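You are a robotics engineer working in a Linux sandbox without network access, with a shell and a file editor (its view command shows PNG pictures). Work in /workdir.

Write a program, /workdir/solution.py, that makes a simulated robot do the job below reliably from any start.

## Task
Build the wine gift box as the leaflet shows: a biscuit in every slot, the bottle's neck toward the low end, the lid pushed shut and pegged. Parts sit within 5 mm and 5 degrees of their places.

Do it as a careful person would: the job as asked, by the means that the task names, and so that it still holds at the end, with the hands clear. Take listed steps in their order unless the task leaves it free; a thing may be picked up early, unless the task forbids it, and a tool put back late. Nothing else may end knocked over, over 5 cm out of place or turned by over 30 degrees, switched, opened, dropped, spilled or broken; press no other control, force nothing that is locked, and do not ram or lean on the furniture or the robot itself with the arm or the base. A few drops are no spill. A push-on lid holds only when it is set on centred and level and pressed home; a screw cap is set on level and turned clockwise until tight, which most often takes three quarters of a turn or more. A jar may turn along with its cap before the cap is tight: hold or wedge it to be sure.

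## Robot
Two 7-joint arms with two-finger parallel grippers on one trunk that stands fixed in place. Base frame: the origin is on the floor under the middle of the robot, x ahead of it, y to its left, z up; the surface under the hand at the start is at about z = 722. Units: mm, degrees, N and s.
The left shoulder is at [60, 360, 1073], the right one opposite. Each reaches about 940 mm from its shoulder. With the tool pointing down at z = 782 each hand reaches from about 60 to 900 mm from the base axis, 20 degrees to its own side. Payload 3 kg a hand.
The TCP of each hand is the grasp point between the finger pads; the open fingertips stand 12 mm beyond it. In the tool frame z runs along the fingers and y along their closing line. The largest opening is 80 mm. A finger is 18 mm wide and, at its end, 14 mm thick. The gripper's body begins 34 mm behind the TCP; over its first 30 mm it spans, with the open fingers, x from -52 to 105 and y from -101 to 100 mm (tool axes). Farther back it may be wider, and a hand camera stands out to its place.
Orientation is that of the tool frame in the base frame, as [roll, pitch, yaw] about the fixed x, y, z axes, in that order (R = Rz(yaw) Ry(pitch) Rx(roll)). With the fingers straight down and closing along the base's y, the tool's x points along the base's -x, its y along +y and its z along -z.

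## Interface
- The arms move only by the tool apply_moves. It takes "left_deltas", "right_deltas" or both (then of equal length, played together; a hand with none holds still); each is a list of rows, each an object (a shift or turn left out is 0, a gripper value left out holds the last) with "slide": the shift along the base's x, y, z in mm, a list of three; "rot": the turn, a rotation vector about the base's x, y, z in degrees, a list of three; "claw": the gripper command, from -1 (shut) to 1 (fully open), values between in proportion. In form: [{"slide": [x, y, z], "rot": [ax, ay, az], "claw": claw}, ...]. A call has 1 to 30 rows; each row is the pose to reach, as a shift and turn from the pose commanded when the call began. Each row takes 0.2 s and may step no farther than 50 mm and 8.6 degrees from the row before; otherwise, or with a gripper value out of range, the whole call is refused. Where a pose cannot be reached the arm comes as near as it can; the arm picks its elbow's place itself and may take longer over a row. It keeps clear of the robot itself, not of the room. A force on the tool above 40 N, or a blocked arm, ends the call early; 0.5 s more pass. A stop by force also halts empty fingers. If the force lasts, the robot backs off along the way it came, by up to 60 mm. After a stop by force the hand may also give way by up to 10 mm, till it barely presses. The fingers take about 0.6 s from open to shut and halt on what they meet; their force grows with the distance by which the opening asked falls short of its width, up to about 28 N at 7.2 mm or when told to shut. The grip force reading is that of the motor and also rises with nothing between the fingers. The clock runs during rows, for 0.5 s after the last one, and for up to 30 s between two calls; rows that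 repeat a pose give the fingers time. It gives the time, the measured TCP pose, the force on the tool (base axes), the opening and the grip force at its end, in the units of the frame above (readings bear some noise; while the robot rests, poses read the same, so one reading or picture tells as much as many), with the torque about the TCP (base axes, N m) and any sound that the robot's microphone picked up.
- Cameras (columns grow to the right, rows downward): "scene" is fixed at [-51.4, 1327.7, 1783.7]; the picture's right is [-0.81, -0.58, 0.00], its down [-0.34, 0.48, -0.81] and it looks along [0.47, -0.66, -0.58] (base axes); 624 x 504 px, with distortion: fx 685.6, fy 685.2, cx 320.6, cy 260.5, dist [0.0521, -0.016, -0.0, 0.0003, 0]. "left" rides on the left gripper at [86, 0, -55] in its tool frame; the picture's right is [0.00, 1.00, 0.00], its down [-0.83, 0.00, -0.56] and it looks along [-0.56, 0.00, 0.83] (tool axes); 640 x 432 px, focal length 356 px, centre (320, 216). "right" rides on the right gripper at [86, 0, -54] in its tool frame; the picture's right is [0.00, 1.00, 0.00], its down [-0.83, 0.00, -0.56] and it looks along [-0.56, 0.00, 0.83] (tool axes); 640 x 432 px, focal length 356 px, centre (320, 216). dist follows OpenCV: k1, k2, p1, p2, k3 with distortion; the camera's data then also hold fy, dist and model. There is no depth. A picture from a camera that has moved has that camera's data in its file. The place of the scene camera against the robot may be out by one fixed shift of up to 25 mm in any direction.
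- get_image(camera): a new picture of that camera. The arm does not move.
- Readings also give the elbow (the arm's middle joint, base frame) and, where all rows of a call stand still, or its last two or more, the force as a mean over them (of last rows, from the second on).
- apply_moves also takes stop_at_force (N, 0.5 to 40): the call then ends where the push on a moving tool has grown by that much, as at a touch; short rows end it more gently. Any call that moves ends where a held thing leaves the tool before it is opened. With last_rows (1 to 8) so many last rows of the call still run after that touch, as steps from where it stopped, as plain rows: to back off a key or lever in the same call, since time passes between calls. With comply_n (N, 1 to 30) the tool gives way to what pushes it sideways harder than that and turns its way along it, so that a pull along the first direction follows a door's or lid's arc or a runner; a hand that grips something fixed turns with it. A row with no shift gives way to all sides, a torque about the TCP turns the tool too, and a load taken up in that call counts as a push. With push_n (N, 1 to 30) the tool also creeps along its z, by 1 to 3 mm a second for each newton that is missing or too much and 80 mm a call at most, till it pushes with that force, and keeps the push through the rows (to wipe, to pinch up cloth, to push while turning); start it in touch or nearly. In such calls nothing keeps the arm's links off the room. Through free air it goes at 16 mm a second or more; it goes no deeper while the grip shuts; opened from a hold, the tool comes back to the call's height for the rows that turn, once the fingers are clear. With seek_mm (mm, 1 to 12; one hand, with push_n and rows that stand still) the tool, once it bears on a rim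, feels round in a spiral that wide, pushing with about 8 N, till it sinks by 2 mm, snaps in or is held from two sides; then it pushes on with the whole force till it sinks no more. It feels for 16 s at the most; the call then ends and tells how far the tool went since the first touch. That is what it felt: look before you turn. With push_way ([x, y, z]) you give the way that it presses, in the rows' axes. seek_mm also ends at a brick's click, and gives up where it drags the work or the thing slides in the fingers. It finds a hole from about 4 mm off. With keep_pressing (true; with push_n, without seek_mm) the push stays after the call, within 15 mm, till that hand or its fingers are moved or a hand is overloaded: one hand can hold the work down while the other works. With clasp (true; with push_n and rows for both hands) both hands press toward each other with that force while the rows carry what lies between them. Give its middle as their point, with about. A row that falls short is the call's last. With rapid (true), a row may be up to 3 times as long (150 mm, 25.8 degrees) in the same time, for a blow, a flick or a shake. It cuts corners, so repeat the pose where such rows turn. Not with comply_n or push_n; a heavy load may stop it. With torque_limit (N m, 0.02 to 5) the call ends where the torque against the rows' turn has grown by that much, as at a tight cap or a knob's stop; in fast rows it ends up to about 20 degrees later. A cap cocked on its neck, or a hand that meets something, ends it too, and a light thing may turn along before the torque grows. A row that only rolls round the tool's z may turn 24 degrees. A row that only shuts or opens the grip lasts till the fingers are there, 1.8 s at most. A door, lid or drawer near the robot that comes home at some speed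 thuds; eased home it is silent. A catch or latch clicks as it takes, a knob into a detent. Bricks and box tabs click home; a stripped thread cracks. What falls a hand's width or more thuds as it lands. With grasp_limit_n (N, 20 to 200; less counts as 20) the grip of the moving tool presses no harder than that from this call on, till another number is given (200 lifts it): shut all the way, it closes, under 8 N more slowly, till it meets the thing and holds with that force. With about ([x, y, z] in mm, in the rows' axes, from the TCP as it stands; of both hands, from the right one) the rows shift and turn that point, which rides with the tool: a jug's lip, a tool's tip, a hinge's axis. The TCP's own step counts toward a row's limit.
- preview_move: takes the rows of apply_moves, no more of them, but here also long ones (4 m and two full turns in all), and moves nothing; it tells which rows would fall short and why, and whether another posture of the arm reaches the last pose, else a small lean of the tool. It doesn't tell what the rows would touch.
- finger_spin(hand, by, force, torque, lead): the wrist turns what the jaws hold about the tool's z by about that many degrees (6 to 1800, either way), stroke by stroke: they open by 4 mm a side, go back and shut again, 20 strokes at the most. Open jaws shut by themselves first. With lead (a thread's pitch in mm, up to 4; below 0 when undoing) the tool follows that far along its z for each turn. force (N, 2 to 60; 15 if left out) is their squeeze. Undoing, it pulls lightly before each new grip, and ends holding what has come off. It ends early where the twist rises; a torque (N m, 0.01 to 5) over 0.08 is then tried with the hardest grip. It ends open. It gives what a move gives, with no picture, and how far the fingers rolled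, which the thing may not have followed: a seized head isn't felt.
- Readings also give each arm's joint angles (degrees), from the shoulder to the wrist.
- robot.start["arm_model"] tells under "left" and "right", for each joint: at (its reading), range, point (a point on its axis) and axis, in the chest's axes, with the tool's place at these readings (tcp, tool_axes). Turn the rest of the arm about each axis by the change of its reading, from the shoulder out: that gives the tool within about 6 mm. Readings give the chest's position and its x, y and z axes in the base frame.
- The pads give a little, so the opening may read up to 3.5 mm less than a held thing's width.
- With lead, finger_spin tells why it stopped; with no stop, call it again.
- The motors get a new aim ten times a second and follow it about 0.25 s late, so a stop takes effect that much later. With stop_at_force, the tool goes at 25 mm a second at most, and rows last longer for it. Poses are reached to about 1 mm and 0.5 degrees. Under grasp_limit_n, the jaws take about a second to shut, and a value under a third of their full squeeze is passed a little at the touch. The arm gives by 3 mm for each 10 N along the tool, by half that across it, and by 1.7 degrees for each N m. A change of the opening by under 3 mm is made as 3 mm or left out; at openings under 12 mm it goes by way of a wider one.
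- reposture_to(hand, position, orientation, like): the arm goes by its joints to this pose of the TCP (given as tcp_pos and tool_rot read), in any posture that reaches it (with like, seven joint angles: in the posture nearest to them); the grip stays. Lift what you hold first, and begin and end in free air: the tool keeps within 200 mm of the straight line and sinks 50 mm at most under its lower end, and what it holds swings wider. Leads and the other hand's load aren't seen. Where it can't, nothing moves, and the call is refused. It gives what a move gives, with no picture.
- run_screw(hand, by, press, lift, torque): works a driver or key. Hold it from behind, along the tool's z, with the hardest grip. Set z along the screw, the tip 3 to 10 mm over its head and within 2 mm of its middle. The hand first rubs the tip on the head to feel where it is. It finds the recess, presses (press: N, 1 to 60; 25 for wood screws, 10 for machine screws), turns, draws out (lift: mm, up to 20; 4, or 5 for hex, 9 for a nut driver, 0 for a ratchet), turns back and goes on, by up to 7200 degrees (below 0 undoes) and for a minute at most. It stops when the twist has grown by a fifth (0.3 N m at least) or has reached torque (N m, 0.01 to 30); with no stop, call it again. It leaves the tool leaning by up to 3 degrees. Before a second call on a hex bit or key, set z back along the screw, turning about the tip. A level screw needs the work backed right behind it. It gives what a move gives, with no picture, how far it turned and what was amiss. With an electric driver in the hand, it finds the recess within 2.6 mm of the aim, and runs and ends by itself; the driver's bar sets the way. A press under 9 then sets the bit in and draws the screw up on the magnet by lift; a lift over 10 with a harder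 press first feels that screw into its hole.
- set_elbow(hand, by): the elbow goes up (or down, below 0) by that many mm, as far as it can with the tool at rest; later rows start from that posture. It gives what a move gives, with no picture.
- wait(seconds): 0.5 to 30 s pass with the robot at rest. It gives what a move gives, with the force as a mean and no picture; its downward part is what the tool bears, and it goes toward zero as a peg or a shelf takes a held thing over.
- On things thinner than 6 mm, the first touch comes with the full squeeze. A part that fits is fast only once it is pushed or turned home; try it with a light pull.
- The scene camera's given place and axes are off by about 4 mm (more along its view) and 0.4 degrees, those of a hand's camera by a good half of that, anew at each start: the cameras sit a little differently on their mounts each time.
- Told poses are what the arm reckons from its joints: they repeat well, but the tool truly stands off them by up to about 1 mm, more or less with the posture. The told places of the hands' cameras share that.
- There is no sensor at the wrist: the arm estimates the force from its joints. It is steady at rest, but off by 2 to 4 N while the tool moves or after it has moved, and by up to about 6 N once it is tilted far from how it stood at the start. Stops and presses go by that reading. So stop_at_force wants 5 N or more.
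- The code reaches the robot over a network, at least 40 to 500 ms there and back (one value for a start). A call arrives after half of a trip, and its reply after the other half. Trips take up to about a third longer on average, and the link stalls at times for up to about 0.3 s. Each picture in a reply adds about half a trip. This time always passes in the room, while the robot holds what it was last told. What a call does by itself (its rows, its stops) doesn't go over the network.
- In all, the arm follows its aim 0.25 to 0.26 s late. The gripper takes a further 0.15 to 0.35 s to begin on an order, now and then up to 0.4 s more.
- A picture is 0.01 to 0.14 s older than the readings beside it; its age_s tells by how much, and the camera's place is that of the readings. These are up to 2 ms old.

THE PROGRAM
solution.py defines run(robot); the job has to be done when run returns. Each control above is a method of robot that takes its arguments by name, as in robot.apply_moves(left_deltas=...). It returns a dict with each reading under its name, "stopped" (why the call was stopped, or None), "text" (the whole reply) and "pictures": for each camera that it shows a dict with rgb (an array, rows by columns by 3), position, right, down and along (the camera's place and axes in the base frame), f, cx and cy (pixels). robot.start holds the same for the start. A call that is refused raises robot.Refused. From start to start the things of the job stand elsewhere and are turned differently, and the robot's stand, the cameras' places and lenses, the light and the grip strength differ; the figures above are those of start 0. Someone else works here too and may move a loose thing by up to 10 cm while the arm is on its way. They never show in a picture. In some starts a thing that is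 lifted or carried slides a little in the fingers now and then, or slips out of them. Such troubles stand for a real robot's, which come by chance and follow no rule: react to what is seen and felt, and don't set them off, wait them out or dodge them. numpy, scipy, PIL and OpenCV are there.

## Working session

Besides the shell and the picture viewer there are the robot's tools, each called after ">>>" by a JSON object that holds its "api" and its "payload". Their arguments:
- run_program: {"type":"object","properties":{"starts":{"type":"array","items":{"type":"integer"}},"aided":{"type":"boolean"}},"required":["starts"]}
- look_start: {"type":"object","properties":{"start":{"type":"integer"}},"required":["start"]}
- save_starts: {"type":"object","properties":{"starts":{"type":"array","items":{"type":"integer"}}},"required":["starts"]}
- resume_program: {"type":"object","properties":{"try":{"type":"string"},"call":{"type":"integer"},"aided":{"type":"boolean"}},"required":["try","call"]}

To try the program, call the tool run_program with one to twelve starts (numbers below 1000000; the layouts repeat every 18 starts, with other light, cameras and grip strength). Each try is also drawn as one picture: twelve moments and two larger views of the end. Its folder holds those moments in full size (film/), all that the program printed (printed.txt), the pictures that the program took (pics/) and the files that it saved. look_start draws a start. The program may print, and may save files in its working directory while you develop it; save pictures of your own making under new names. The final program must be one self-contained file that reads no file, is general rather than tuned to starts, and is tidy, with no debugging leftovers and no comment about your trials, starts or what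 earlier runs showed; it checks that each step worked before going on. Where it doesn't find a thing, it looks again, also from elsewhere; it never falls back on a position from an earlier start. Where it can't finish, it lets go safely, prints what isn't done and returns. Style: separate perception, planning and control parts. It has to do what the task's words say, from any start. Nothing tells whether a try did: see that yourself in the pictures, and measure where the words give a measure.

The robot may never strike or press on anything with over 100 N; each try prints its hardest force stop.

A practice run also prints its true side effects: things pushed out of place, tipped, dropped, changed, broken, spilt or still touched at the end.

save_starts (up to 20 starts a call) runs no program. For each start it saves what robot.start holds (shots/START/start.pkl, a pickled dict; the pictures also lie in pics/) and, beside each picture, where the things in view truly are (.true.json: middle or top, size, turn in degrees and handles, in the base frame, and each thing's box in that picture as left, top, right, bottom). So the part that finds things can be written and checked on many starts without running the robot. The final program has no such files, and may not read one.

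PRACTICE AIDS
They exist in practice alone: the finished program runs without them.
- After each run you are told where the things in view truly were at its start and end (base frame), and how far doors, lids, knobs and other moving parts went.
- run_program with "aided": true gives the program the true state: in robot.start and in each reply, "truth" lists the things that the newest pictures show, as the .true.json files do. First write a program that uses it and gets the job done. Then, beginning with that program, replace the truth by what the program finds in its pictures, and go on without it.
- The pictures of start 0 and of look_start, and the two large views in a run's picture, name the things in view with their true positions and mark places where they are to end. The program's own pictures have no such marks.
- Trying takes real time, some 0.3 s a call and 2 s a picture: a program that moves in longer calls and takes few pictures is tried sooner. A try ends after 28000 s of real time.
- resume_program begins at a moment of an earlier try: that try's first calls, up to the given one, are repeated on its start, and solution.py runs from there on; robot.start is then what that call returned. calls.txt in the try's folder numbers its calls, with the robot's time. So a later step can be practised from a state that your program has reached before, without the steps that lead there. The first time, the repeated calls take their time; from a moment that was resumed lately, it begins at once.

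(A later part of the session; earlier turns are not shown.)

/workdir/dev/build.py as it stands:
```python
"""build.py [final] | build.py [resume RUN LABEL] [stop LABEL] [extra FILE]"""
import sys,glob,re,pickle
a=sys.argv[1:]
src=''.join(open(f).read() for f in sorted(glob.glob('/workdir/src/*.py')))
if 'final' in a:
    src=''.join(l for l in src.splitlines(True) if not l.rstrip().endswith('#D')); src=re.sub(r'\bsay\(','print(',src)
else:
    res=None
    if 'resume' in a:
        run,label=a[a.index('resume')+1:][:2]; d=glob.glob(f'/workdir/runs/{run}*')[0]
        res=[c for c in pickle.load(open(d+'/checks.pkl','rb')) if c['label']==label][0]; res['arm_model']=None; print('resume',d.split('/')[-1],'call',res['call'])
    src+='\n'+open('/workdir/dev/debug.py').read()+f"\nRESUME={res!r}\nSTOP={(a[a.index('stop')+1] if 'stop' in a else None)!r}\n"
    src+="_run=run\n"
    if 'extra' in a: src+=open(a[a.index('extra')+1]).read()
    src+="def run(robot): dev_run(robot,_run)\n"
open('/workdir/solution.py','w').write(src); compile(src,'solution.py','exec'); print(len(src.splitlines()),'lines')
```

```bash
cd /workdir && grep -E "attempt|crept|truth|>>" runs/022_start7/log.txt | cut -c1-220 | head -90
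```

```text
keys ['stopped', 'text', 'taken', 'truth', 'pictures']
   truth (780, 262, 772, -1, 0) (800, 555, 761, 0, 0)
   truth (780, 190, 743, -90, 0)
   truth (780, 190, 743, -90, 0)
   truth (725, 191, 797, -90, 0) (835, 190, 797, 90, 0)
   truth (725, 191, 797, -90, 0) (835, 190, 797, 90, 0)
   truth (780, 262, 772, -1, 0) (780, 119, 897, 0, 1)
   truth (780, 190, 743, -90, 0)
   truth (725, 191, 797, -90, 0) (835, 190, 797, 90, 0)
   truth (725, 191, 797, -90, 0) (835, 190, 797, 90, 0)
   truth (780, 262, 772, -1, 0) (779, 118, 874, -1, 1)
   truth (780, 190, 743, -90, 0)
   truth (725, 191, 797, -90, 0) (835, 190, 797, 90, 0)
   truth (725, 191, 797, -90, 0) (835, 190, 797, 90, 0)
   truth (780, 262, 772, -1, 0) (779, 119, 864, -1, 0)
   attempt neck_yoke 90.0 1 -0.41 0.56 -5.42 -0.1 0.04 0.2 -0.4 -6.0 -5.5 0 0 91.89
   truth (780, 190, 743, -90, 0)
   truth (725, 191, 797, -90, 0) (835, 190, 797, 90, 0)
   truth (725, 191, 797, -90, 0) (835, 190, 797, 90, 0)
   truth (780, 262, 772, -1, 0) (779, 119, 860, -1, 0)
   truth (780, 190, 743, -90, 0)
   truth (725, 192, 797, -90, 0) (835, 190, 797, 90, 0)
   truth (725, 192, 797, -90, 0) (835, 190, 797, 90, 0)
   truth (780, 262, 772, -1, 0) (779, 119, 848, -1, 0)
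   attempt neck_yoke 75.3 1 0.04 0.83 -6.71 0.3 0.03 0.0 0.1 -7.0 -7.0 0 0 91.92
   crept [ 0.14 -2.16]
   truth (725, 192, 797, -90, 0) (835, 190, 797, 90, 0) (780, 190, 743, -90, 0)
   truth (780, 190, 743, -90, 0)
   truth (725, 192, 797, -90, 0) (835, 190, 797, 90, 0)
   truth (725, 192, 797, -90, 0) (835, 190, 797, 90, 0)
   truth (780, 262, 772, -1, 0) (779, 119, 860, -2, 0)
   truth (780, 190, 743, -90, 0)
   truth (725, 192, 797, -90, 0) (835, 190, 797, 90, 0)
   truth (725, 192, 797, -90, 0) (835, 190, 797, 90, 0)
   truth (780, 263, 772, -1, 0) (780, 120, 848, -1, 0)
   attempt neck_yoke 75.3 1 0.04 1.02 -6.87 0.1 0.13 0.17 -0.0 -7.4 -7.0 0 0 92.21
   crept [-0.08 -3.09]
   truth (725, 192, 797, -90, 0) (835, 190, 797, 90, 0) (780, 190, 743, -90, 0)
   truth (780, 190, 743, -90, 0)
   truth (725, 192, 797, -90, 0) (835, 190, 797, 90, 0)
   truth (725, 192, 797, -90, 0) (835, 190, 797, 90, 0)
   truth (780, 263, 772, -1, 0) (780, 121, 859, -2, 0)
   attempt neck_yoke 75.3 0 1.27 0.13 -0.79 0.2 -0.13 0.16 6.1 -0.7 -0.9 0.0 0.6 92.35
   crept [-0.2  -3.04]
   truth (725, 192, 797, -90, 0) (835, 190, 797, 90, 0) (780, 190, 743, -90, 0)
   truth (780, 190, 743, -90, 0)
   truth (780, 190, 743, -90, 0)
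   truth (724, 192, 797, -90, 1) (835, 191, 797, 90, 0)
   truth (724, 192, 797, -90, 1) (835, 191, 797, 90, 0)
   truth (780, 263, 772, -1, 0) (779, 120, 859, -2, 2)
   truth (780, 190, 743, -90, 0)
   truth (725, 192, 797, -90, 0) (835, 191, 797, 90, 0)
   truth (725, 192, 797, -90, 0) (835, 191, 797, 90, 0)
   truth (780, 263, 772, -1, 0) (779, 120, 860, -1, 1)
   truth (780, 190, 743, -90, 0)
   truth (725, 192, 797, -90, 0) (835, 191, 797, 90, 0)
   truth (725, 192, 797, -90, 0) (835, 191, 797, 90, 0)
   truth (780, 263, 772, -1, 0) (779, 120, 848, -1, 0)
   attempt neck_yoke 75.3 1 -0.02 -0.04 -6.71 0.1 -0.09 0.14 0.1 -6.8 -7.6 0.0 -0.6 92.15
   crept [-1.17 -2.55]
   truth (725, 192, 797, -90, 0) (835, 191, 797, 90, 0) (780, 190, 743, -90, 0)
   truth (780, 190, 743, -90, 0)
   truth (725, 192, 797, -90, 0) (835, 191, 797, 90, 0)
   truth (725, 192, 797, -90, 0) (835, 191, 797, 90, 0)
   truth (780, 263, 772, -1, 0) (781, 120, 860, -1, 0)
   truth (780, 190, 743, -90, 0)
   truth (725, 192, 797, -90, 0) (835, 191, 797, 90, 0)
   truth (725, 192, 797, -90, 0) (835, 191, 797, 90, 0)
   truth (780, 264, 772, -1, 0) (781, 120, 848, -1, 0)
   attempt neck_yoke 75.3 1 0.85 0.2 -7.0 -0.2 -0.09 0.08 -0.1 -6.8 -7.3 0.5 0.0 92.55
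   crept [-1.36 -2.42]
   truth (725, 192, 797, -90, 0) (835, 191, 797, 90, 0) (780, 190, 743, -90, 0)
   truth (780, 190, 743, -90, 0)
   truth (725, 192, 797, -90, 0) (835, 191, 797, 90, 0)
   truth (725, 192, 797, -90, 0) (835, 191, 797, 90, 0)
   truth (780, 264, 772, -1, 0) (780, 119, 860, -1, 0)
   truth (780, 190, 743, -90, 0)
   truth (725, 192, 797, -90, 0) (835, 191, 797, 90, 0)
   truth (725, 192, 797, -90, 0) (835, 191, 797, 90, 0)
   truth (780, 263, 772, 0, 0) (780, 120, 848, 0, 0)
   attempt neck_yoke 75.3 1 -0.17 0.73 -6.75 0.0 -0.11 0.11 0.0 -6.5 -7.1 -0.5 0.0 92.23
   crept [-1.55 -2.14]
   truth (725, 192, 797, -90, 0) (835, 191, 797, 90, 0) (780, 190, 743, -90, 0)
   truth (780, 190, 743, -90, 0)
   truth (725, 192, 797, -90, 0) (835, 191, 797, 90, 0)
   truth (725, 192, 797, -90, 0) (835, 191, 797, 90, 0)
   truth (780, 263, 772, 0, 0) (780, 121, 860, 0, 1)
   truth (780, 190, 743, -90, 0)
   truth (725, 193, 797, -90, 0) (835, 193, 797, 90, 0)
   truth (725, 193, 797, -90, 0) (835, 193, 797, 90, 0)
```

```bash
cd /workdir && grep -E "attempt|crept|>>" runs/022_start7/log.txt | cut -c1-220; grep -n -B3 -A12 "attempt neck_yoke 75.3 0" runs/022_start7/log.txt | grep "^[0-9]*.#" | cut -c1-330 | head -20
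```

```text
   attempt neck_yoke 90.0 1 -0.41 0.56 -5.42 -0.1 0.04 0.2 -0.4 -6.0 -5.5 0 0 91.89
   attempt neck_yoke 75.3 1 0.04 0.83 -6.71 0.3 0.03 0.0 0.1 -7.0 -7.0 0 0 91.92
   crept [ 0.14 -2.16]
   attempt neck_yoke 75.3 1 0.04 1.02 -6.87 0.1 0.13 0.17 -0.0 -7.4 -7.0 0 0 92.21
   crept [-0.08 -3.09]
   attempt neck_yoke 75.3 0 1.27 0.13 -0.79 0.2 -0.13 0.16 6.1 -0.7 -0.9 0.0 0.6 92.35
   crept [-0.2  -3.04]
   attempt neck_yoke 75.3 1 -0.02 -0.04 -6.71 0.1 -0.09 0.14 0.1 -6.8 -7.6 0.0 -0.6 92.15
   crept [-1.17 -2.55]
   attempt neck_yoke 75.3 1 0.85 0.2 -7.0 -0.2 -0.09 0.08 -0.1 -6.8 -7.3 0.5 0.0 92.55
   crept [-1.36 -2.42]
   attempt neck_yoke 75.3 1 -0.17 0.73 -6.75 0.0 -0.11 0.11 0.0 -6.5 -7.1 -0.5 0.0 92.23
   crept [-1.55 -2.14]
   attempt neck_yoke 75.3 1 0.1 1.2 -6.96 -0.0 -0.18 -0.14 -0.1 -6.2 -7.5 0.0 1.1 92.06
   crept [-2.97 -3.68]
   attempt neck_yoke 75.3 1 -0.09 -0.73 -6.86 0.3 -0.12 -0.13 0.0 -6.5 -7.2 0.0 -1.1 91.99
   crept [-2.42 -2.59]
   attempt neck_yoke 75.3 1 0.32 0.5 -7.52 -0.0 -0.13 -0.0 -0.7 -7.1 -7.5 0 0 92.0
   crept [-2.1  -2.18]
   attempt neck_yoke 75.3 0 0.14 0.05 -5.44 -0.0 -0.38 -0.25 1.3 0.1 -7.1 0 0 94.64
   crept [-3.88 -2.05]
   attempt neck_yoke 75.3 1 0.02 -0.24 -7.16 -0.2 0.16 0.06 -0.0 -7.2 -7.4 0 0 91.89
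   crept [-4.08 -2.14]
   attempt neck_yoke 75.3 1 0.15 -0.18 -6.74 0.0 -0.08 0.07 0.3 -6.8 -7.2 0 0 92.0
   crept [-4.21 -2.05]
140-#409 t692.5 l n3 [-0.12 -0.26 -0.39] [ 0.   -0.02  0.13]   -> [751.4 122.1 889. ] lag [ 0.1  0.6 -0.3] [179.9  -0.3 178.3] F [-0.2  0.7 -1.6] T [ 0.09  0.06 -0.03] gap 8.2 29.7 q4,7 79.6 21.6  
141-#410 t694.4 l n6 [-0.08 -2.75 -2.73] [ 6.   -0.19 -0.  ]   -> [751.  119.2 886.8] lag [-0.2  0.5  0.3] [174.2   0.  178.4] F [0.1 2.2 0.3] T [-0.04  0.11 -0.13] gap 8.2 29.4 q4,7 77.2 25.2  
142-#411 t700.7 l n28 [ 0.06  2.76 -9.27] [-6.    0.17 -0.01]  {'stop_at_force': 13} -> [752.4 120.7 883.4] lag [ 1.1 -0.8  6.1] [179.8   0.1 178.5] F [0.3 0.3 9.8] T [-0.01  0.15 -0.03] gap 8.2 29.7 q4,7 79.5 22.0  
146-#412 t702.2 l n4 [-0.01 -1.21 12.  ] [ 0.   -0.    0.01]   -> [751.2 121.  889.1] lag [-0.   0.7 -0.2] [179.7   0.1 178.5] F [-1.   1.   0.3] T [ 0.14 -0.03 -0.16] gap 8.2 30.5 q4,7 79.8 22.1  
147-#413 picture 18 left
152-#414 picture 19 right
386-#471 t814.2 l n8 [ 1.91 -0.03 12.06] [-0.04  3.83  1.38]   -> [752.7 121.  889.2] lag [-0.4  0.7 -0.2] [ 179.9   -1.7 -178.9] F [-0.3  1.7 -0.6] T [-0.02  0.01 -0.1 ] gap 8.2 29.7 q4,7 77.2 24.3  
387-#472 picture 48 left
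390-#473 picture 49 right
```

```bash
cd /workdir && python3 dev/build.py && cat dev/att.py | head -30 && cat dev/st.py | head -40 && cat dev/l.sh dev/s.sh
```

```text
1776 lines
"""att.py RUNPREFIX... : scatter of attempts"""
import sys,glob,numpy as np,cv2
rows={}; np.set_printoptions(suppress=True)
for pre in sys.argv[1:]:
  for f in sorted(glob.glob(f'/workdir/runs/{pre}*/log.txt')):
    for l in open(f):
        if l.startswith('   attempt'):
            w=l.split(); k=w[1].split('_')[-1] if 'side' in w[1] or 'end' in w[1] else w[1].split('_')[0]
            rows.setdefault(f"{k}@{float(w[2]):.0f}",[]).append((int(f.split('start')[1].split('/')[0]),*map(float,w[3:])))
tiles=[]
for k,r in rows.items():
    r=np.array(r); print(k,len(r),'through',int(r[:,1].sum()),'mean ok',r[r[:,1]==1][:,[2,3,7,-1]].mean(0).round(2),'sd',r[r[:,1]==1][:,[2,3,7]].std(0).round(2))
    if r[:,1].mean()>.9: continue
    for a,b,n in ((2,3,'x,y'),(3,7,'y,yaw')):
        im=np.full((400,400,3),255,np.uint8)
        for g in range(0,401,100): cv2.line(im,(g,0),(g,400),(200,200,200)); cv2.line(im,(0,g),(400,g),(200,200,200))
        for q in r: cv2.putText(im,str(int(q[0])%100),(int(196+100*q[a]),int(204-100*q[b])),0,.42,(0,150,0) if q[1] else (0,0,255),2 if q[1] else 1)
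        cv2.putText(im,k+' '+n,(5,15),0,.5,(0,0,0)); tiles.append(im)
while len(tiles)%4: tiles.append(np.zeros((400,400,3),np.uint8))
cv2.imwrite('/tmp/m.png',np.vstack([np.hstack(tiles[i:i+4]) for i in range(0,len(tiles),4)]))
"""st.py RUN... : true poses (box frame) of the parts at the checkpoints"""
import sys,pickle,glob,numpy as np
def states(d):
    S=pickle.load(open(d+'/shots.pkl','rb')); C=pickle.load(open(d+'/checks.pkl','rb')); last={}
    out=[]; j=0
    for c in C:
        while j<len(S) and S[j]['call']<=c['call']:
            for t in S[j]['truth'] or []:
                n=t['name'].replace('box ','').replace('walnut ','').split()[-2:]; n=n[1] if n[1] in('side','bottom','bottle','lid','peg','biscuit','board') else n[0]
                if n=='side': n='far' if t['centre'][0]>790 else 'near'
                if n not in('biscuit','board') and 0<t['centre'][1]<340 and t['centre'][0]>700: last[n]=(*[int(v) for v in t['centre']],t['tilt'])
            j+=1
        out.append((c['label'],dict(last)))
    return out
for r in sys.argv[1:]:
  for d in sorted(glob.glob(f'/workdir/runs/{r}*')):
    print(d.split('/')[-1]); prev={}
    for lab,st in states(d):
        ch={k:v for k,v in st.items() if prev.get(k)!=v}; prev=st
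        if ch and 'bisc' not in lab and lab not in('survey','clear'): print('  ',lab,' '.join(f"{k}:{v[0]},{v[1]},{v[2]}"+(f"/{v[3]}" if v[3] else '') for k,v in ch.items()))
#!/bin/bash
# l.sh RUN [from-pattern] : compact log
f=$(ls -d /workdir/runs/$1*/ | head -1)log.txt
sed -e 's/stopped in row \([0-9]*\).*as was asked.*/STOP\1/' -e 's/T \[[^]]*\] //' -e "s/{'stop_at_force': \([0-9]*\)}/saf\1/" -e 's/\[0\. 0\. 0\.\]//' -e 's/  */ /g' $f | grep -v -e TEXT | cut -c1-${2:-200}
#!/bin/bash
# s.sh RUN FROM [TO] : very compact log between labels
bash /workdir/dev/l.sh $1 400 | sed -n "/== $2/,/== ${3:-zzz}/p" | grep -v -e '^ truth (7[0-9][0-9], 19[0-9], 743' -e picture -e '^ preview' -e fingers | sed -e 's/ doubt \[[^]]*\]//' -e 's/ q4,7.*\(STOP.*\)/ \1/' -e 's/ q4,7 [-0-9. ]*//' -e 's/ t[0-9.]* / /' -e 's/ lag \[[^]]*\]//' -e 's/\(\.[0-9][0-9]\)[0-9]*/\1/g' -e 's/\[ /[/g' -e 's/-*0\. /0 /g' | cut -c1-${4:-150}
```

>>> {"api": "run_program", "payload": {"starts": [18,19,20,21,22,23,24,25], "aided": true}}

```text
start 18: the program ran to its end; ended at 948 s after 513 calls; force stops 0; side effects: none; picture: runs/023_start18/film.png
truly, at the start (base frame, mm): beech biscuit middle [675.0, 305.0, 749.0], turned 0.0 degrees; beech biscuit middle [675.0, 271.0, 749.0], turned 0.0 degrees; beech biscuit middle [675.0, 237.0, 749.0], turned 0.0 degrees; beech biscuit middle [675.0, 203.0, 749.0], turned 0.0 degrees; beech biscuit middle [675.0, 169.0, 749.0], turned 0.0 degrees; beech biscuit middle [675.0, 135.0, 749.0], turned 0.0 degrees; trimmed box side middle [725.0, 384.0, 779.0], turned 0.0 degrees; trimmed box side middle [725.0, 439.0, 779.0], turned 0.0 degrees; tall box end middle [650.0, 498.0, 779.0], turned 0.0 degrees; low box end middle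 [800.0, 498.0, 771.0], turned 0.0 degrees; walnut body yoke middle [650.0, 555.0, 754.0], turned 0.0 degrees; walnut neck yoke middle [800.0, 555.0, 761.0], turned 0.0 degrees; small wine bottle middle [725.0, -25.0, 769.0], turned 0.0 degrees; thin pine lid middle [725.0, -145.0, 759.0], turned 0.0 degrees; red lid peg middle [673.0, 56.0, 750.0], turned 46.0 degrees; gift box parts board middle [725.0, 190.0, 743.0], turned -90.0 degrees
truly, at the end (base frame, mm): trimmed box side middle [723.0, 190.0, 797.0], turned -90.0 degrees; trimmed box side middle [833.0, 189.0, 797.0], turned 90.0 degrees; tall box end middle [779.0, 325.0, 797.0], turned 0.0 degrees; low box end middle [777.0, 54.0, 789.0], turned -1.0 degrees; thin pine lid middle [778.0, 182.0, 838.0], turned -90.0 degrees; red lid peg middle [777.0, 54.0, 834.0], turned 46.0 degrees; gift box parts board middle [725.0, 190.0, 743.0], turned -90.0 degrees
The box is built.
real 1442 calls 513 pictures 154

start 19: the program ran to its end; ended at 968 s after 535 calls; force stops 0; side effects: none; picture: runs/023_start19/film.png
truly, at the start (base frame, mm): beech biscuit middle [675.0, 305.0, 749.0], turned 0.0 degrees; beech biscuit middle [675.0, 271.0, 749.0], turned 0.0 degrees; beech biscuit middle [675.0, 237.0, 749.0], turned 0.0 degrees; beech biscuit middle [675.0, 203.0, 749.0], turned 0.0 degrees; beech biscuit middle [675.0, 169.0, 749.0], turned 0.0 degrees; beech biscuit middle [675.0, 135.0, 749.0], turned 0.0 degrees; trimmed box side middle [725.0, 384.0, 779.0], turned 0.0 degrees; trimmed box side middle [725.0, 439.0, 779.0], turned 0.0 degrees; tall box end middle [650.0, 498.0, 779.0], turned 0.0 degrees; low box end middle [800.0, 498.0, 771.0], turned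 0.0 degrees; walnut body yoke middle [650.0, 555.0, 754.0], turned 0.0 degrees; walnut neck yoke middle [800.0, 555.0, 761.0], turned 0.0 degrees; small wine bottle middle [725.0, -25.0, 769.0], turned 0.0 degrees; thin pine lid middle [725.0, -145.0, 759.0], turned 0.0 degrees; red lid peg middle [569.0, 295.0, 750.0], turned 144.0 degrees; gift box parts board middle [725.0, 190.0, 743.0], turned -90.0 degrees
truly, at the end (base frame, mm): trimmed box side middle [725.0, 189.0, 797.0], turned -90.0 degrees; trimmed box side middle [835.0, 190.0, 797.0], turned 90.0 degrees; tall box end middle [780.0, 325.0, 797.0], turned 0.0 degrees; low box end middle [780.0, 53.0, 789.0], turned 0.0 degrees; thin pine lid middle [780.0, 179.0, 838.0], turned -90.0 degrees; red lid peg middle [780.0, 53.0, 834.0], turned 146.0 degrees; gift box parts board middle [725.0, 190.0, 743.0], turned -90.0 degrees
The box is built.
real 1742 calls 535 pictures 162

start 20: the program ran to its end; ended at 966 s after 527 calls; force stops 0; side effects: none; picture: runs/023_start20/film.png
truly, at the start (base frame, mm): beech biscuit middle [675.0, 305.0, 749.0], turned 0.0 degrees; beech biscuit middle [675.0, 271.0, 749.0], turned 0.0 degrees; beech biscuit middle [675.0, 237.0, 749.0], turned 0.0 degrees; beech biscuit middle [675.0, 203.0, 749.0], turned 0.0 degrees; beech biscuit middle [675.0, 169.0, 749.0], turned 0.0 degrees; beech biscuit middle [675.0, 135.0, 749.0], turned 0.0 degrees; trimmed box side middle [725.0, 384.0, 779.0], turned 0.0 degrees; trimmed box side middle [725.0, 439.0, 779.0], turned 0.0 degrees; tall box end middle [650.0, 498.0, 779.0], turned 0.0 degrees; low box end middle [800.0, 498.0, 771.0], turned 0.0 degrees; walnut body yoke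 middle [650.0, 555.0, 754.0], turned 0.0 degrees; walnut neck yoke middle [800.0, 555.0, 761.0], turned 0.0 degrees; small wine bottle middle [725.0, -25.0, 769.0], turned 0.0 degrees; thin pine lid middle [725.0, -145.0, 759.0], turned 0.0 degrees; red lid peg middle [883.0, 151.0, 750.0], turned 0.0 degrees
truly, at the end (base frame, mm): trimmed box side middle [724.0, 189.0, 797.0], turned -90.0 degrees; trimmed box side middle [834.0, 189.0, 797.0], turned 90.0 degrees; tall box end middle [779.0, 324.0, 797.0], turned 0.0 degrees; low box end middle [779.0, 53.0, 789.0], turned 0.0 degrees; thin pine lid middle [779.0, 181.0, 838.0], turned -90.0 degrees; red lid peg middle [778.0, 53.0, 834.0], turned -150.0 degrees; gift box parts board middle [725.0, 190.0, 743.0], turned -90.0 degrees
The box is built.
real 1530 calls 527 pictures 154

start 21: the program ran to its end; ended at 1515 s after 986 calls; force stops 0; side effects: gb peg on the floor; picture: runs/023_start21/film.png
truly, at the start (base frame, mm): beech biscuit middle [675.0, 305.0, 749.0], turned 0.0 degrees; beech biscuit middle [675.0, 271.0, 749.0], turned 0.0 degrees; beech biscuit middle [675.0, 237.0, 749.0], turned 0.0 degrees; beech biscuit middle [675.0, 203.0, 749.0], turned 0.0 degrees; beech biscuit middle [675.0, 169.0, 749.0], turned 0.0 degrees; beech biscuit middle [675.0, 135.0, 749.0], turned 0.0 degrees; trimmed box side middle [725.0, 384.0, 779.0], turned 0.0 degrees; trimmed box side middle [725.0, 439.0, 779.0], turned 0.0 degrees; tall box end middle [650.0, 498.0, 779.0], turned 0.0 degrees; low box end middle [800.0, 498.0, 771.0], turned 0.0 degrees; walnut body yoke middle [650.0, 555.0, 754.0], turned 0.0 degrees; walnut neck yoke middle [800.0, 555.0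, 761.0], turned 0.0 degrees; small wine bottle middle [725.0, -25.0, 769.0], turned 0.0 degrees; thin pine lid middle [725.0, -145.0, 759.0], turned 0.0 degrees; red lid peg middle [566.0, 148.0, 750.0], turned -95.0 degrees; gift box parts board middle [725.0, 190.0, 743.0], turned -90.0 degrees
truly, at the end (base frame, mm): trimmed box side middle [726.0, 186.0, 797.0], turned -89.0 degrees; trimmed box side middle [837.0, 189.0, 797.0], turned 91.0 degrees; tall box end middle [779.0, 324.0, 797.0], turned 1.0 degrees; low box end middle [785.0, 53.0, 789.0], turned 1.0 degrees; thin pine lid middle [781.0, 174.0, 838.0], turned -89.0 degrees; red lid peg middle [376.0, 153.0, 8.0], turned -94.0 degrees; gift box parts board middle [725.0, 190.0, 743.0], turned -90.0 degrees
Trying again: the biscuit 1 slipped out of the fingers.
Trying again: the peg does not go in.
Trying again: the peg does not go in.
Trying again: the left hand was stopped: out of reach.
Trying again: the left hand was stopped: out of reach.
Trying again: the left hand was stopped: out of reach.
Trying again: the left hand was stopped: out of reach.
Stopped: the peg could not be put in its place. Not done: peg.
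real 3352 calls 986 pictures 364

start 22: the program ran to its end; ended at 1070 s after 636 calls; force stops 0; side effects: none; picture: runs/023_start22/film.png
truly, at the start (base frame, mm): beech biscuit middle [675.0, 305.0, 749.0], turned 0.0 degrees; beech biscuit middle [675.0, 271.0, 749.0], turned 0.0 degrees; beech biscuit middle [675.0, 237.0, 749.0], turned 0.0 degrees; beech biscuit middle [675.0, 203.0, 749.0], turned 0.0 degrees; beech biscuit middle [675.0, 169.0, 749.0], turned 0.0 degrees; beech biscuit middle [675.0, 135.0, 749.0], turned 0.0 degrees; trimmed box side middle [725.0, 384.0, 779.0], turned 0.0 degrees; trimmed box side middle [725.0, 439.0, 779.0], turned 0.0 degrees; tall box end middle [650.0, 498.0, 779.0], turned 0.0 degrees; low box end middle [800.0, 498.0, 771.0], turned 0.0 degrees; walnut body yoke middle [650.0, 555.0, 754.0], turned 0.0 degrees; walnut neck yoke middle [800.0, 555.0, 761.0], turned 0.0 degrees; small wine bottle middle [725.0, -25.0, 769.0], turned 0.0 degrees; thin pine lid middle [725.0, -145.0, 759.0], turned 0.0 degrees; red lid peg middle [561.0, 213.0, 738.0], turned -6.0 degrees; gift box parts board middle [725.0, 190.0, 743.0], turned -90.0 degrees
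truly, at the end (base frame, mm): trimmed box side middle [722.0, 188.0, 797.0], turned -90.0 degrees; trimmed box side middle [833.0, 189.0, 797.0], turned 90.0 degrees; tall box end middle [777.0, 325.0, 797.0], turned 1.0 degrees; low box end middle [778.0, 53.0, 789.0], turned 0.0 degrees; thin pine lid middle [777.0, 178.0, 838.0], turned -90.0 degrees; red lid peg middle [778.0, 52.0, 834.0], turned -10.0 degrees; gift box parts board middle [725.0, 190.0, 743.0], turned -90.0 degrees
The box is built.
real 1964 calls 636 pictures 208

start 23: the program ran to its end; ended at 944 s after 555 calls; force stops 0; side effects: none; picture: runs/023_start23/film.png
truly, at the start (base frame, mm): beech biscuit middle [675.0, 305.0, 749.0], turned 0.0 degrees; beech biscuit middle [675.0, 271.0, 749.0], turned 0.0 degrees; beech biscuit middle [675.0, 237.0, 749.0], turned 0.0 degrees; beech biscuit middle [675.0, 203.0, 749.0], turned 0.0 degrees; beech biscuit middle [675.0, 169.0, 749.0], turned 0.0 degrees; beech biscuit middle [675.0, 135.0, 749.0], turned 0.0 degrees; trimmed box side middle [725.0, 384.0, 779.0], turned 0.0 degrees; trimmed box side middle [725.0, 439.0, 779.0], turned 0.0 degrees; tall box end middle [650.0, 498.0, 779.0], turned 0.0 degrees; low box end middle [800.0, 498.0, 771.0], turned 0.0 degrees; walnut body yoke middle [650.0, 555.0, 754.0], turned 0.0 degrees; walnut neck yoke middle [800.0, 555.0, 761.0], turned 0.0 degrees; small wine bottle middle [725.0, -25.0, 769.0], turned 0.0 degrees; thin pine lid middle [725.0, -145.0, 759.0], turned 0.0 degrees; red lid peg middle [594.0, 239.0, 750.0], turned -139.0 degrees; plywood offcut middle [102.0, 850.0, 749.0], turned 3.0 degrees
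truly, at the end (base frame, mm): trimmed box side middle [724.0, 191.0, 797.0], turned -90.0 degrees; trimmed box side middle [834.0, 189.0, 797.0], turned 90.0 degrees; tall box end middle [780.0, 326.0, 797.0], turned -1.0 degrees; low box end middle [778.0, 55.0, 789.0], turned -1.0 degrees; thin pine lid middle [779.0, 181.0, 838.0], turned -91.0 degrees; red lid peg middle [778.0, 54.0, 834.0], turned -144.0 degrees; gift box parts board middle [725.0, 190.0, 743.0], turned -90.0 degrees
The box is built.
real 1671 calls 555 pictures 176

start 24: the program ran to its end; ended at 998 s after 516 calls; force stops 0; side effects: none; picture: runs/023_start24/film.png
truly, at the start (base frame, mm): beech biscuit middle [675.0, 305.0, 749.0], turned 0.0 degrees; beech biscuit middle [675.0, 271.0, 749.0], turned 0.0 degrees; beech biscuit middle [675.0, 237.0, 749.0], turned 0.0 degrees; beech biscuit middle [675.0, 203.0, 749.0], turned 0.0 degrees; beech biscuit middle [675.0, 169.0, 749.0], turned 0.0 degrees; beech biscuit middle [675.0, 135.0, 749.0], turned 0.0 degrees; trimmed box side middle [725.0, 384.0, 779.0], turned 0.0 degrees; trimmed box side middle [725.0, 439.0, 779.0], turned 0.0 degrees; tall box end middle [650.0, 498.0, 779.0], turned 0.0 degrees; low box end middle [800.0, 498.0, 771.0], turned 0.0 degrees; walnut body yoke middle [650.0, 555.0, 754.0], turned 0.0 degrees; walnut neck yoke middle [800.0, 555.0, 761.0], turned 0.0 degrees; small wine bottle middle [725.0, -25.0, 769.0], turned 0.0 degrees; thin pine lid middle [725.0, -145.0, 759.0], turned 0.0 degrees; red lid peg middle [619.0, 156.0, 750.0], turned -57.0 degrees; gift box parts board middle [725.0, 190.0, 743.0], turned -90.0 degrees
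truly, at the end (base frame, mm): trimmed box side middle [725.0, 188.0, 797.0], turned -89.0 degrees; trimmed box side middle [836.0, 189.0, 797.0], turned 91.0 degrees; tall box end middle [780.0, 325.0, 797.0], turned 1.0 degrees; low box end middle [782.0, 53.0, 789.0], turned 1.0 degrees; thin pine lid middle [780.0, 182.0, 838.0], turned -90.0 degrees; red lid peg middle [781.0, 53.0, 834.0], turned -56.0 degrees; gift box parts board middle [725.0, 190.0, 743.0], turned -90.0 degrees
The box is built.
real 1534 calls 516 pictures 154

start 25: the program ran to its end; ended at 960 s after 503 calls; force stops 0; side effects: none; picture: runs/023_start25/film.png
truly, at the start (base frame, mm): beech biscuit middle [675.0, 305.0, 749.0], turned 0.0 degrees; beech biscuit middle [675.0, 271.0, 749.0], turned 0.0 degrees; beech biscuit middle [675.0, 237.0, 749.0], turned 0.0 degrees; beech biscuit middle [675.0, 203.0, 749.0], turned 0.0 degrees; beech biscuit middle [675.0, 169.0, 749.0], turned 0.0 degrees; beech biscuit middle [675.0, 135.0, 749.0], turned 0.0 degrees; trimmed box side middle [725.0, 384.0, 779.0], turned 0.0 degrees; trimmed box side middle [725.0, 439.0, 779.0], turned 0.0 degrees; tall box end middle [650.0, 498.0, 779.0], turned 0.0 degrees; low box end middle [800.0, 498.0, 771.0], turned 0.0 degrees; walnut body yoke middle [650.0, 555.0, 754.0], turned 0.0 degrees; walnut neck yoke middle [800.0, 555.0, 761.0], turned 0.0 degrees; small wine bottle middle [725.0, -25.0, 769.0], turned 0.0 degrees; thin pine lid middle [725.0, -145.0, 759.0], turned 0.0 degrees; red lid peg middle [560.0, 193.0, 738.0], turned -136.0 degrees
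truly, at the end (base frame, mm): trimmed box side middle [722.0, 189.0, 797.0], turned -90.0 degrees; trimmed box side middle [833.0, 188.0, 797.0], turned 90.0 degrees; tall box end middle [778.0, 325.0, 797.0], turned 0.0 degrees; low box end middle [777.0, 54.0, 789.0], turned 0.0 degrees; thin pine lid middle [777.0, 182.0, 838.0], turned -90.0 degrees; red lid peg middle [777.0, 54.0, 834.0], turned -137.0 degrees; gift box parts board middle [725.0, 190.0, 743.0], turned -90.0 degrees
The box is built.
real 1467 calls 503 pictures 150
```

```bash
cd /workdir; python3 dev/att.py 023; python3 dev/st.py 023_start21 023_start22 023_start19; bash dev/s.sh 023_start21 start_lid zzz 170 | head -70
```

```text
biscuit@12 48 through 48 mean ok [ 0.07 -0.03 -0.01  0.  ] sd [0.26 0.21 0.16]
side@10 25 through 16 mean ok [-0.02 -0.08  0.04  0.  ] sd [0.27 0.4  0.13]
end@90 16 through 16 mean ok [ 0.21 -0.06 -0.03 92.11] sd [0.36 0.34 0.14]
end@10 16 through 16 mean ok [ 0.04  0.07 -0.09 92.1 ] sd [0.33 0.33 0.1 ]
body@90 8 through 8 mean ok [ 0.18  0.01 -0.07 92.24] sd [0.3  0.45 0.1 ]
body@75 9 through 8 mean ok [ 0.27  0.01 -0.04 92.3 ] sd [0.37 0.29 0.12]
neck@90 8 through 8 mean ok [ 0.11  0.23  0.06 92.37] sd [0.52 0.48 0.09]
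neck@75 12 through 9 mean ok [ 0.29  0.08  0.02 92.52] sd [0.34 0.35 0.1 ]
bottle@78 8 through 8 mean ok [-0.23  0.2   0.01 92.48] sd [0.31 0.39 0.14]
peg@15 75 through 73 mean ok [ 0.13  0.09 -0.1  91.42] sd [0.7  0.64 0.13]
023_start21
   pull bottom:778,189,743
   far_side bottom:780,189,743 far:836,189,797
   near_side near:726,190,797
   tall_end bottom:781,189,743 tall:780,324,797
   low_end low:783,53,789
   body_yoke far:836,192,797 near:726,191,797 body:781,264,772
   neck_yoke near:726,192,797 neck:782,120,779
   bottle tall:779,324,797 body:779,264,772 neck:781,120,779 bottle:780,190,793
   start_lid bottom:781,188,743 far:836,190,797 near:726,188,797 tall:779,323,797 body:780,261,772 neck:781,117,779 bottle:781,187,793 lid:783,26,838/1
   shut_lid far:836,189,797 near:726,186,797 tall:779,324,797 body:780,260,772 neck:781,116,779 bottle:781,186,793 lid:780,177,838
023_start22
   pull bottom:777,189,743
   far_side far:832,190,797
   near_side bottom:777,189,743 near:722,190,797
   tall_end bottom:777,190,743 far:833,190,797 tall:777,325,797
   low_end bottom:777,189,743 low:779,54,789
   body_yoke near:722,191,797 body:777,263,772
   neck_yoke near:722,192,797 neck:778,120,779
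   bottle low:778,54,789 bottle:778,189,793
   start_lid far:832,189,797 near:722,189,797 low:778,53,789 neck:778,117,779 bottle:778,187,793 lid:778,30,838
   shut_lid near:722,188,797 lid:778,179,838
   peg far:833,189,797 lid:777,178,838 peg:778,52,834
023_start19
   pull bottom:778,190,743
   far_side far:834,189,797
   near_side near:724,191,797
   tall_end tall:780,325,797
   low_end far:835,189,797 low:780,54,789
   body_yoke far:834,189,797 near:724,190,797 body:779,261,772
   neck_yoke bottom:780,190,743 far:835,193,797 near:725,191,797 low:781,54,789 body:780,264,772 neck:780,119,779
   bottle bottle:780,190,793
   start_lid bottom:780,189,743 far:835,189,797 near:725,188,797 low:781,53,789 body:780,261,772 neck:780,117,779 bottle:780,187,793 lid:780,29,838
   shut_lid far:835,190,797 near:725,189,797 low:780,53,789 lid:780,179,838
   peg peg:780,53,834
== start_lid at call 486 t=831.7 real 1274
#488 l n30 [1.92 -127.95 -8.83] [-0.34 15.71 179.59] 0.0 -> [783.5 6.6 885.1] [179.8 -0.2 -88.8] F [-1.5 -0.2 -1.6] gap 39.8 0.0
#489 l n2 [0 0 -19.] [0 0 -0.] -> [783.7 6.9 865.9] [179.8 -0.2 -88.8] F [-0.6 -0.8 -0.6] gap 39.8 0.1
#490 l n6 [0 -0.04 -16. ] [0 0 -0.] saf12 -> [784.2 6.9 849.4] [179.7 -0.2 -88.7] F [-0.4 0 -1.7] gap 39.8 0.0
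#491 l n1 [0 0 0.] -1.0 -> [784. 6.5 850.3] [-179.9 0 -88.7] F [0 -0.7 -1.8] gap 17.5 41.9
#492 l n2 [0 0 0.] -> [784. 6.5 850.2] [-179.9 0 -88.7] F [0 -0.6 -1.7] gap 17.5 41.7
#493 l n30 [-3.05 140.61 0 ] saf12 -> [780.8 146.6 850.5] [-179.8 -0.3 -88.8] F [-0.8 -1.1 1.8] gap 17.5 42.2
#494 l n3 [-0.21 9.7 0 ] saf12 -> [780.7 156.3 850.4] [-179.8 -0.1 -88.8] F [-0.5 -2.3 1.9] gap 17.5 41.7
#495 l n1 [0 0 0.] 0.0 -> [780.6 156.9 849.4] [-179.8 -0.1 -88.8] F [-0.9 0.6 -1. ] gap 39.6 0.0
#496 l n6 [0 0 40.] -> [780.3 156.7 889.9] [-179.8 -0.1 -88.8] F [-1.4 0 -2.2] gap 39.6 0.0
#497 l n16 [-48.52 -61.37 4.2 ] [8.03 -7.67 -89.88] 1.0 -> [732.3 94.8 894. ] [179.9 10.1 -178.8] F [-1.7 0.6 -0.4] gap 79.6 0.0
 fit bottom [0.09 0.54 -0.26 0 0 0.04] 110/163
 truth (781, 188, 743, -89, 0)
 fit register [-0.84 -1.69 0.86 -0.4 -0.02 -0.02] 105/162
#499 l n16 [49.23 36.08 0 ] [0 0 -90.] 1.0 -> [781.5 131.2 894. ] [179.8 10.1 91.2] F [-1.5 -0.3 -0.8] gap 79.6 0.0
 fit register [0.45 0.44 -0.66 0.12 -0.24 -0.23] 74/109
 fit far side [0.5 -0.12 -0.03 -0.07 0 0 ] 78/109
 truth (725, 188, 797, -89, 0) (836, 191, 797, 91, 0)
 fit near side [0.01 -0.23 0.02 -0.19 0.01 -0.05] 105/147
 truth (725, 188, 797, -89, 0) (836, 191, 797, 91, 0)
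 fit lid [2.11 1.31 -0.49 -0.15 0.23 -0.09] 54/74
 truth (781, 176, 838, -89, 0) (566, 148, 750, -95, 0)
 lid in box [2.56 0.83 -0.06 0.05 0.13 -0.17]
 crept [-3.46 -3.49]
#501 l n11 [-4.33 219.17 -28.26] [10 0.22 0.04] 1.0 -> [777.1 350.1 865.7] [-180 -0.1 91.2] F [-0.8 -0.6 -0.7] gap 79.6 0.0
#502 l n10 [0 0 -40.] saf12 -> [777.6 350.6 825.8] [-180 -0.1 91.2] F [-0.2 0.8 -0.7] gap 79.6 0.0
#503 l n7 [0.27 -12. 0 ] saf12 -> [777.3 341. 825.8] [-180 -0.1 91.3] F [-0.1 4.7 -2.7] gap 79.6 0.0
#504 l n8 [-0.13 6. 45. ] -> [777.2 344.6 870.8] [-180 -0.1 91.2] F [-1.3 0.7 -2.4] gap 79.6 0.0
#505 l n11 [4.78 -213.25 23. ] [-10 -0.22 0 ] 1.0 -> [781.6 131. 893.4] [-180 9.8 91.5] F [0 0.4 -1.2] gap 79.6 0.0
 fit bottom [2.75 -0.28 -0.61 0 0 -0.05] 70/110
 truth (781, 188, 743, -89, 0)
 fit register [-0.18 0.35 -0.21 0.22 -0.09 -0.07] 75/110
#507 l n16 [-49.2 -36.11 0 ] [0 0 90.] 1.0 -> [733.1 95.1 893.8] [179.9 10 -178.9] F [-0.8 0.5 -0.2] gap 79.6 0.0
 fit register [-1.26 0.41 0.51 0.09 0.05 0.16] 119/158
 fit far side [0.68 0.06 0.03 0.03 -0.01 0.01] 82/112
 truth (726, 186, 797, -89, 0) (836, 189, 797, 91, 0)
 fit near side [0.03 0.06 -0.01 0.05 -0.01 0.01] 111/149
 truth (726, 186, 797, -89, 0) (836, 189, 797, 91, 0)
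 fit lid [2.21 -1.55 0.71 0.03 0.39 0.18] 51/74
 truth (781, 174, 838, -89, 0) (566, 148, 750, -95, 0)
 lid in box [2.02 -0.44 1.25 0.08 0.52 0.06]
#510 l n16 [47.99 56.43 -8.76] [-7.67 7.21 89.78] 0.0 -> [780.7 151.4 884.4] [-180 0.7 -88.6] F [0.3 0 0 ] gap 39.6 0.0
#511 l n2 [0 0 -19.] [0 0 0.] -> [780.9 151.5 865.7] [180 0.8 -88.5] F [-0.8 0 0.2] gap 39.6 0.0
#512 l n6 [0 0 -16.] [-0.02 0 0 ] saf12 -> [781. 151.8 849.9] [180 0.8 -88.6] F [-1.2 -0.8 -0.9] gap 39.6 0.1
#513 l n1 [0 0 0.] -1.0 -> [781. 151.8 849.9] [180 0.8 -88.6] F [-1. -1. -0.6] gap 17.5 42.1
#514 l n2 [0 0 0.] -> [781. 151.8 849.9] [180 0.8 -88.6] F [-0.9 -1. -0.6] gap 17.5 42.3
#515 l n1 [-0.04 2.02 0 ] saf12 -> [781.1 153.3 850 ] [-180 0.7 -88.6] F [-1.1 -2.2 -0.9] gap 17.5 42.2
#516 l n1 [0 0 0.] 0.0 -> [781.2 154.2 850.3] [-180 0.7 -88.6] F [-1.2 -1.2 -1.7] gap 39.6 0.1
#517 l n6 [0 0 40.] -> [780.9 154. 890.3] [-180 0.7 -88.6] F [-0.7 0 -2.6] gap 39.6 0.1
#518 l n16 [-48.25 -61.16 3.15] [7.67 -7.21 -89.83] 1.0 -> [733. 92.8 892.8] [180 10 -179.] F [-0.7 -0.1 -1.4] gap 79.6 0.0
 fit bottom [-1.13 0.29 0.53 0 0 0.01] 110/151
 truth (781, 188, 743, -89, 0)
 fit register [0 -0.01 0.01 0 -0.02 -0.02] 109/151
#520 l n16 [49.23 36.07 0 ] [0 0 -90.] 1.0 -> [782. 128.5 893. ] [-180 10 91.2] F [-1.5 -0.2 0.4] gap 79.6 0.0
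 fit register [0.85 0.1 -0.5 0.2 -0.12 -0.06] 74/100
 fit far side [-0.07 -0.03 -0.01 -0.01 0.01 0 ] 75/107
 truth (726, 186, 797, -89, 0) (836, 189, 797, 91, 0)
 fit near side [-0.03 0.02 0 0.01 0.01 -0.01] 105/147
 truth (726, 186, 797, -89, 0) (836, 189, 797, 91, 0)
 fit lid [-1.84 -0.35 0.43 0.06 0.14 -0.06] 51/70
 truth (780, 177, 838, -89, 0) (566, 148, 750, -95, 0)
 lid in box [-0.15 -0.66 1.22 0.06 0.56 0.09]
== shut_lid at call 521 t=909.0 real 1446
grip peg [566.79 147.43 765.71 0 0 0 ]
#523 l n18 [-214.79 19.2 -92.4 ] [7.74 7.91 88.52] -0.05 -> [566.6 147.1 800.8] [179.9 0.1 179.9] F [-0.4 0.7 -1.2] gap 37.5 0.1
 fit peg [0.24 0.68 0 0 0 0 ] 22/22
 truth (566, 148, 750, -95, 0)
#525 l n2 [0.24 0.68 -19. ] -> [567.3 148.4 781.7] [179.9 0 179.9] F [-0.4 -0.2 -1.1] gap 37.5 0.1
#526 l n6 [0 0 -16.] [0 0 0.] saf12 -> [566.9 148.2 765.9] [179.9 0.1 179.9] F [0.2 -0.8 -0.6] gap 37.5 0.1
#527 l n1 [0 0 0.] -1.0 -> [567.8 148.5 766. ] [179.9 0.1 179.9] F [-0.1 -0.9 -0.7] gap 14.7 42.3
```

```bash
cd /workdir && grep -n -E "attempt peg|short|>>|seated peg|fit peg|grip peg" runs/023_start21/log.txt | cut -c1-150 | awk 'NR<14 || /Trying|>>|fit|grip/' | head -50; cat dev/v.py
```

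```text
44:   fit peg [566.79 147.43 734.71  -0.    -0.    -0.  ] doubt [0.13 0.07 0.3  0.   0.   0.  ] 36/40
98:>> Trying again: the biscuit 1 slipped out of the fingers.
134:   short 3.4 lowest 0.0
170:   short 1.6 lowest 0.0
204:   short 1.1 lowest 0.0
239:   short 1.6 lowest 0.0
275:   short 1.6 lowest 0.0
310:   short 2.1 lowest 0.0
366:   short 1.6 lowest 0.0
440:   short 3.5 lowest 0.0
544:   short 1.1 lowest 0.0
646:   short 1.5 lowest 0.0
768:   short 0.4 lowest 18.5
1096:grip peg [566.79 147.43 765.71  -0.    -0.    -0.  ]
1100:   fit peg [ 0.24  0.68 -0.    0.    0.    0.  ] doubt [0.51 0.07 0.5  0.   0.   0.  ] 22/22
1773:>> Trying again: the peg does not go in.
1789:   fit peg [567.61 148.46 735.6    0.     0.     0.  ] doubt [0.16 0.07 0.4  0.   0.   0.  ] 32/41
1791:grip peg [567.61 148.46 766.6    0.     0.     0.  ]
1795:   fit peg [ 0.11  0.02 -0.32 -0.    0.    0.  ] doubt [0.5  0.06 0.5  0.   0.   0.  ] 22/22
2468:>> Trying again: the peg does not go in.
2483:>> Trying again: the left hand was stopped: out of reach.
2485:>> Trying again: the left hand was stopped: out of reach.
2487:>> Trying again: the left hand was stopped: out of reach.
2489:>> Trying again: the left hand was stopped: out of reach.
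2490:>> Stopped: the peg could not be put in its place. Not done: peg.
exec(open('/workdir/dev/vis.py').read())
S=pickle.load(open(glob.glob(f'/workdir/runs/{sys.argv[1]}*/shots.pkl')[0],'rb'))
ims=[]
for i in map(int,sys.argv[2:]):
    im=S[i]['picture']['rgb'].copy(); cv2.putText(im,f"{i} #{S[i]['call']}",(4,14),0,.5,(0,255,0)); ims.append(im)
save(ims,cols=3 if len(ims)>4 else 2 if len(ims)>1 else 1)
```

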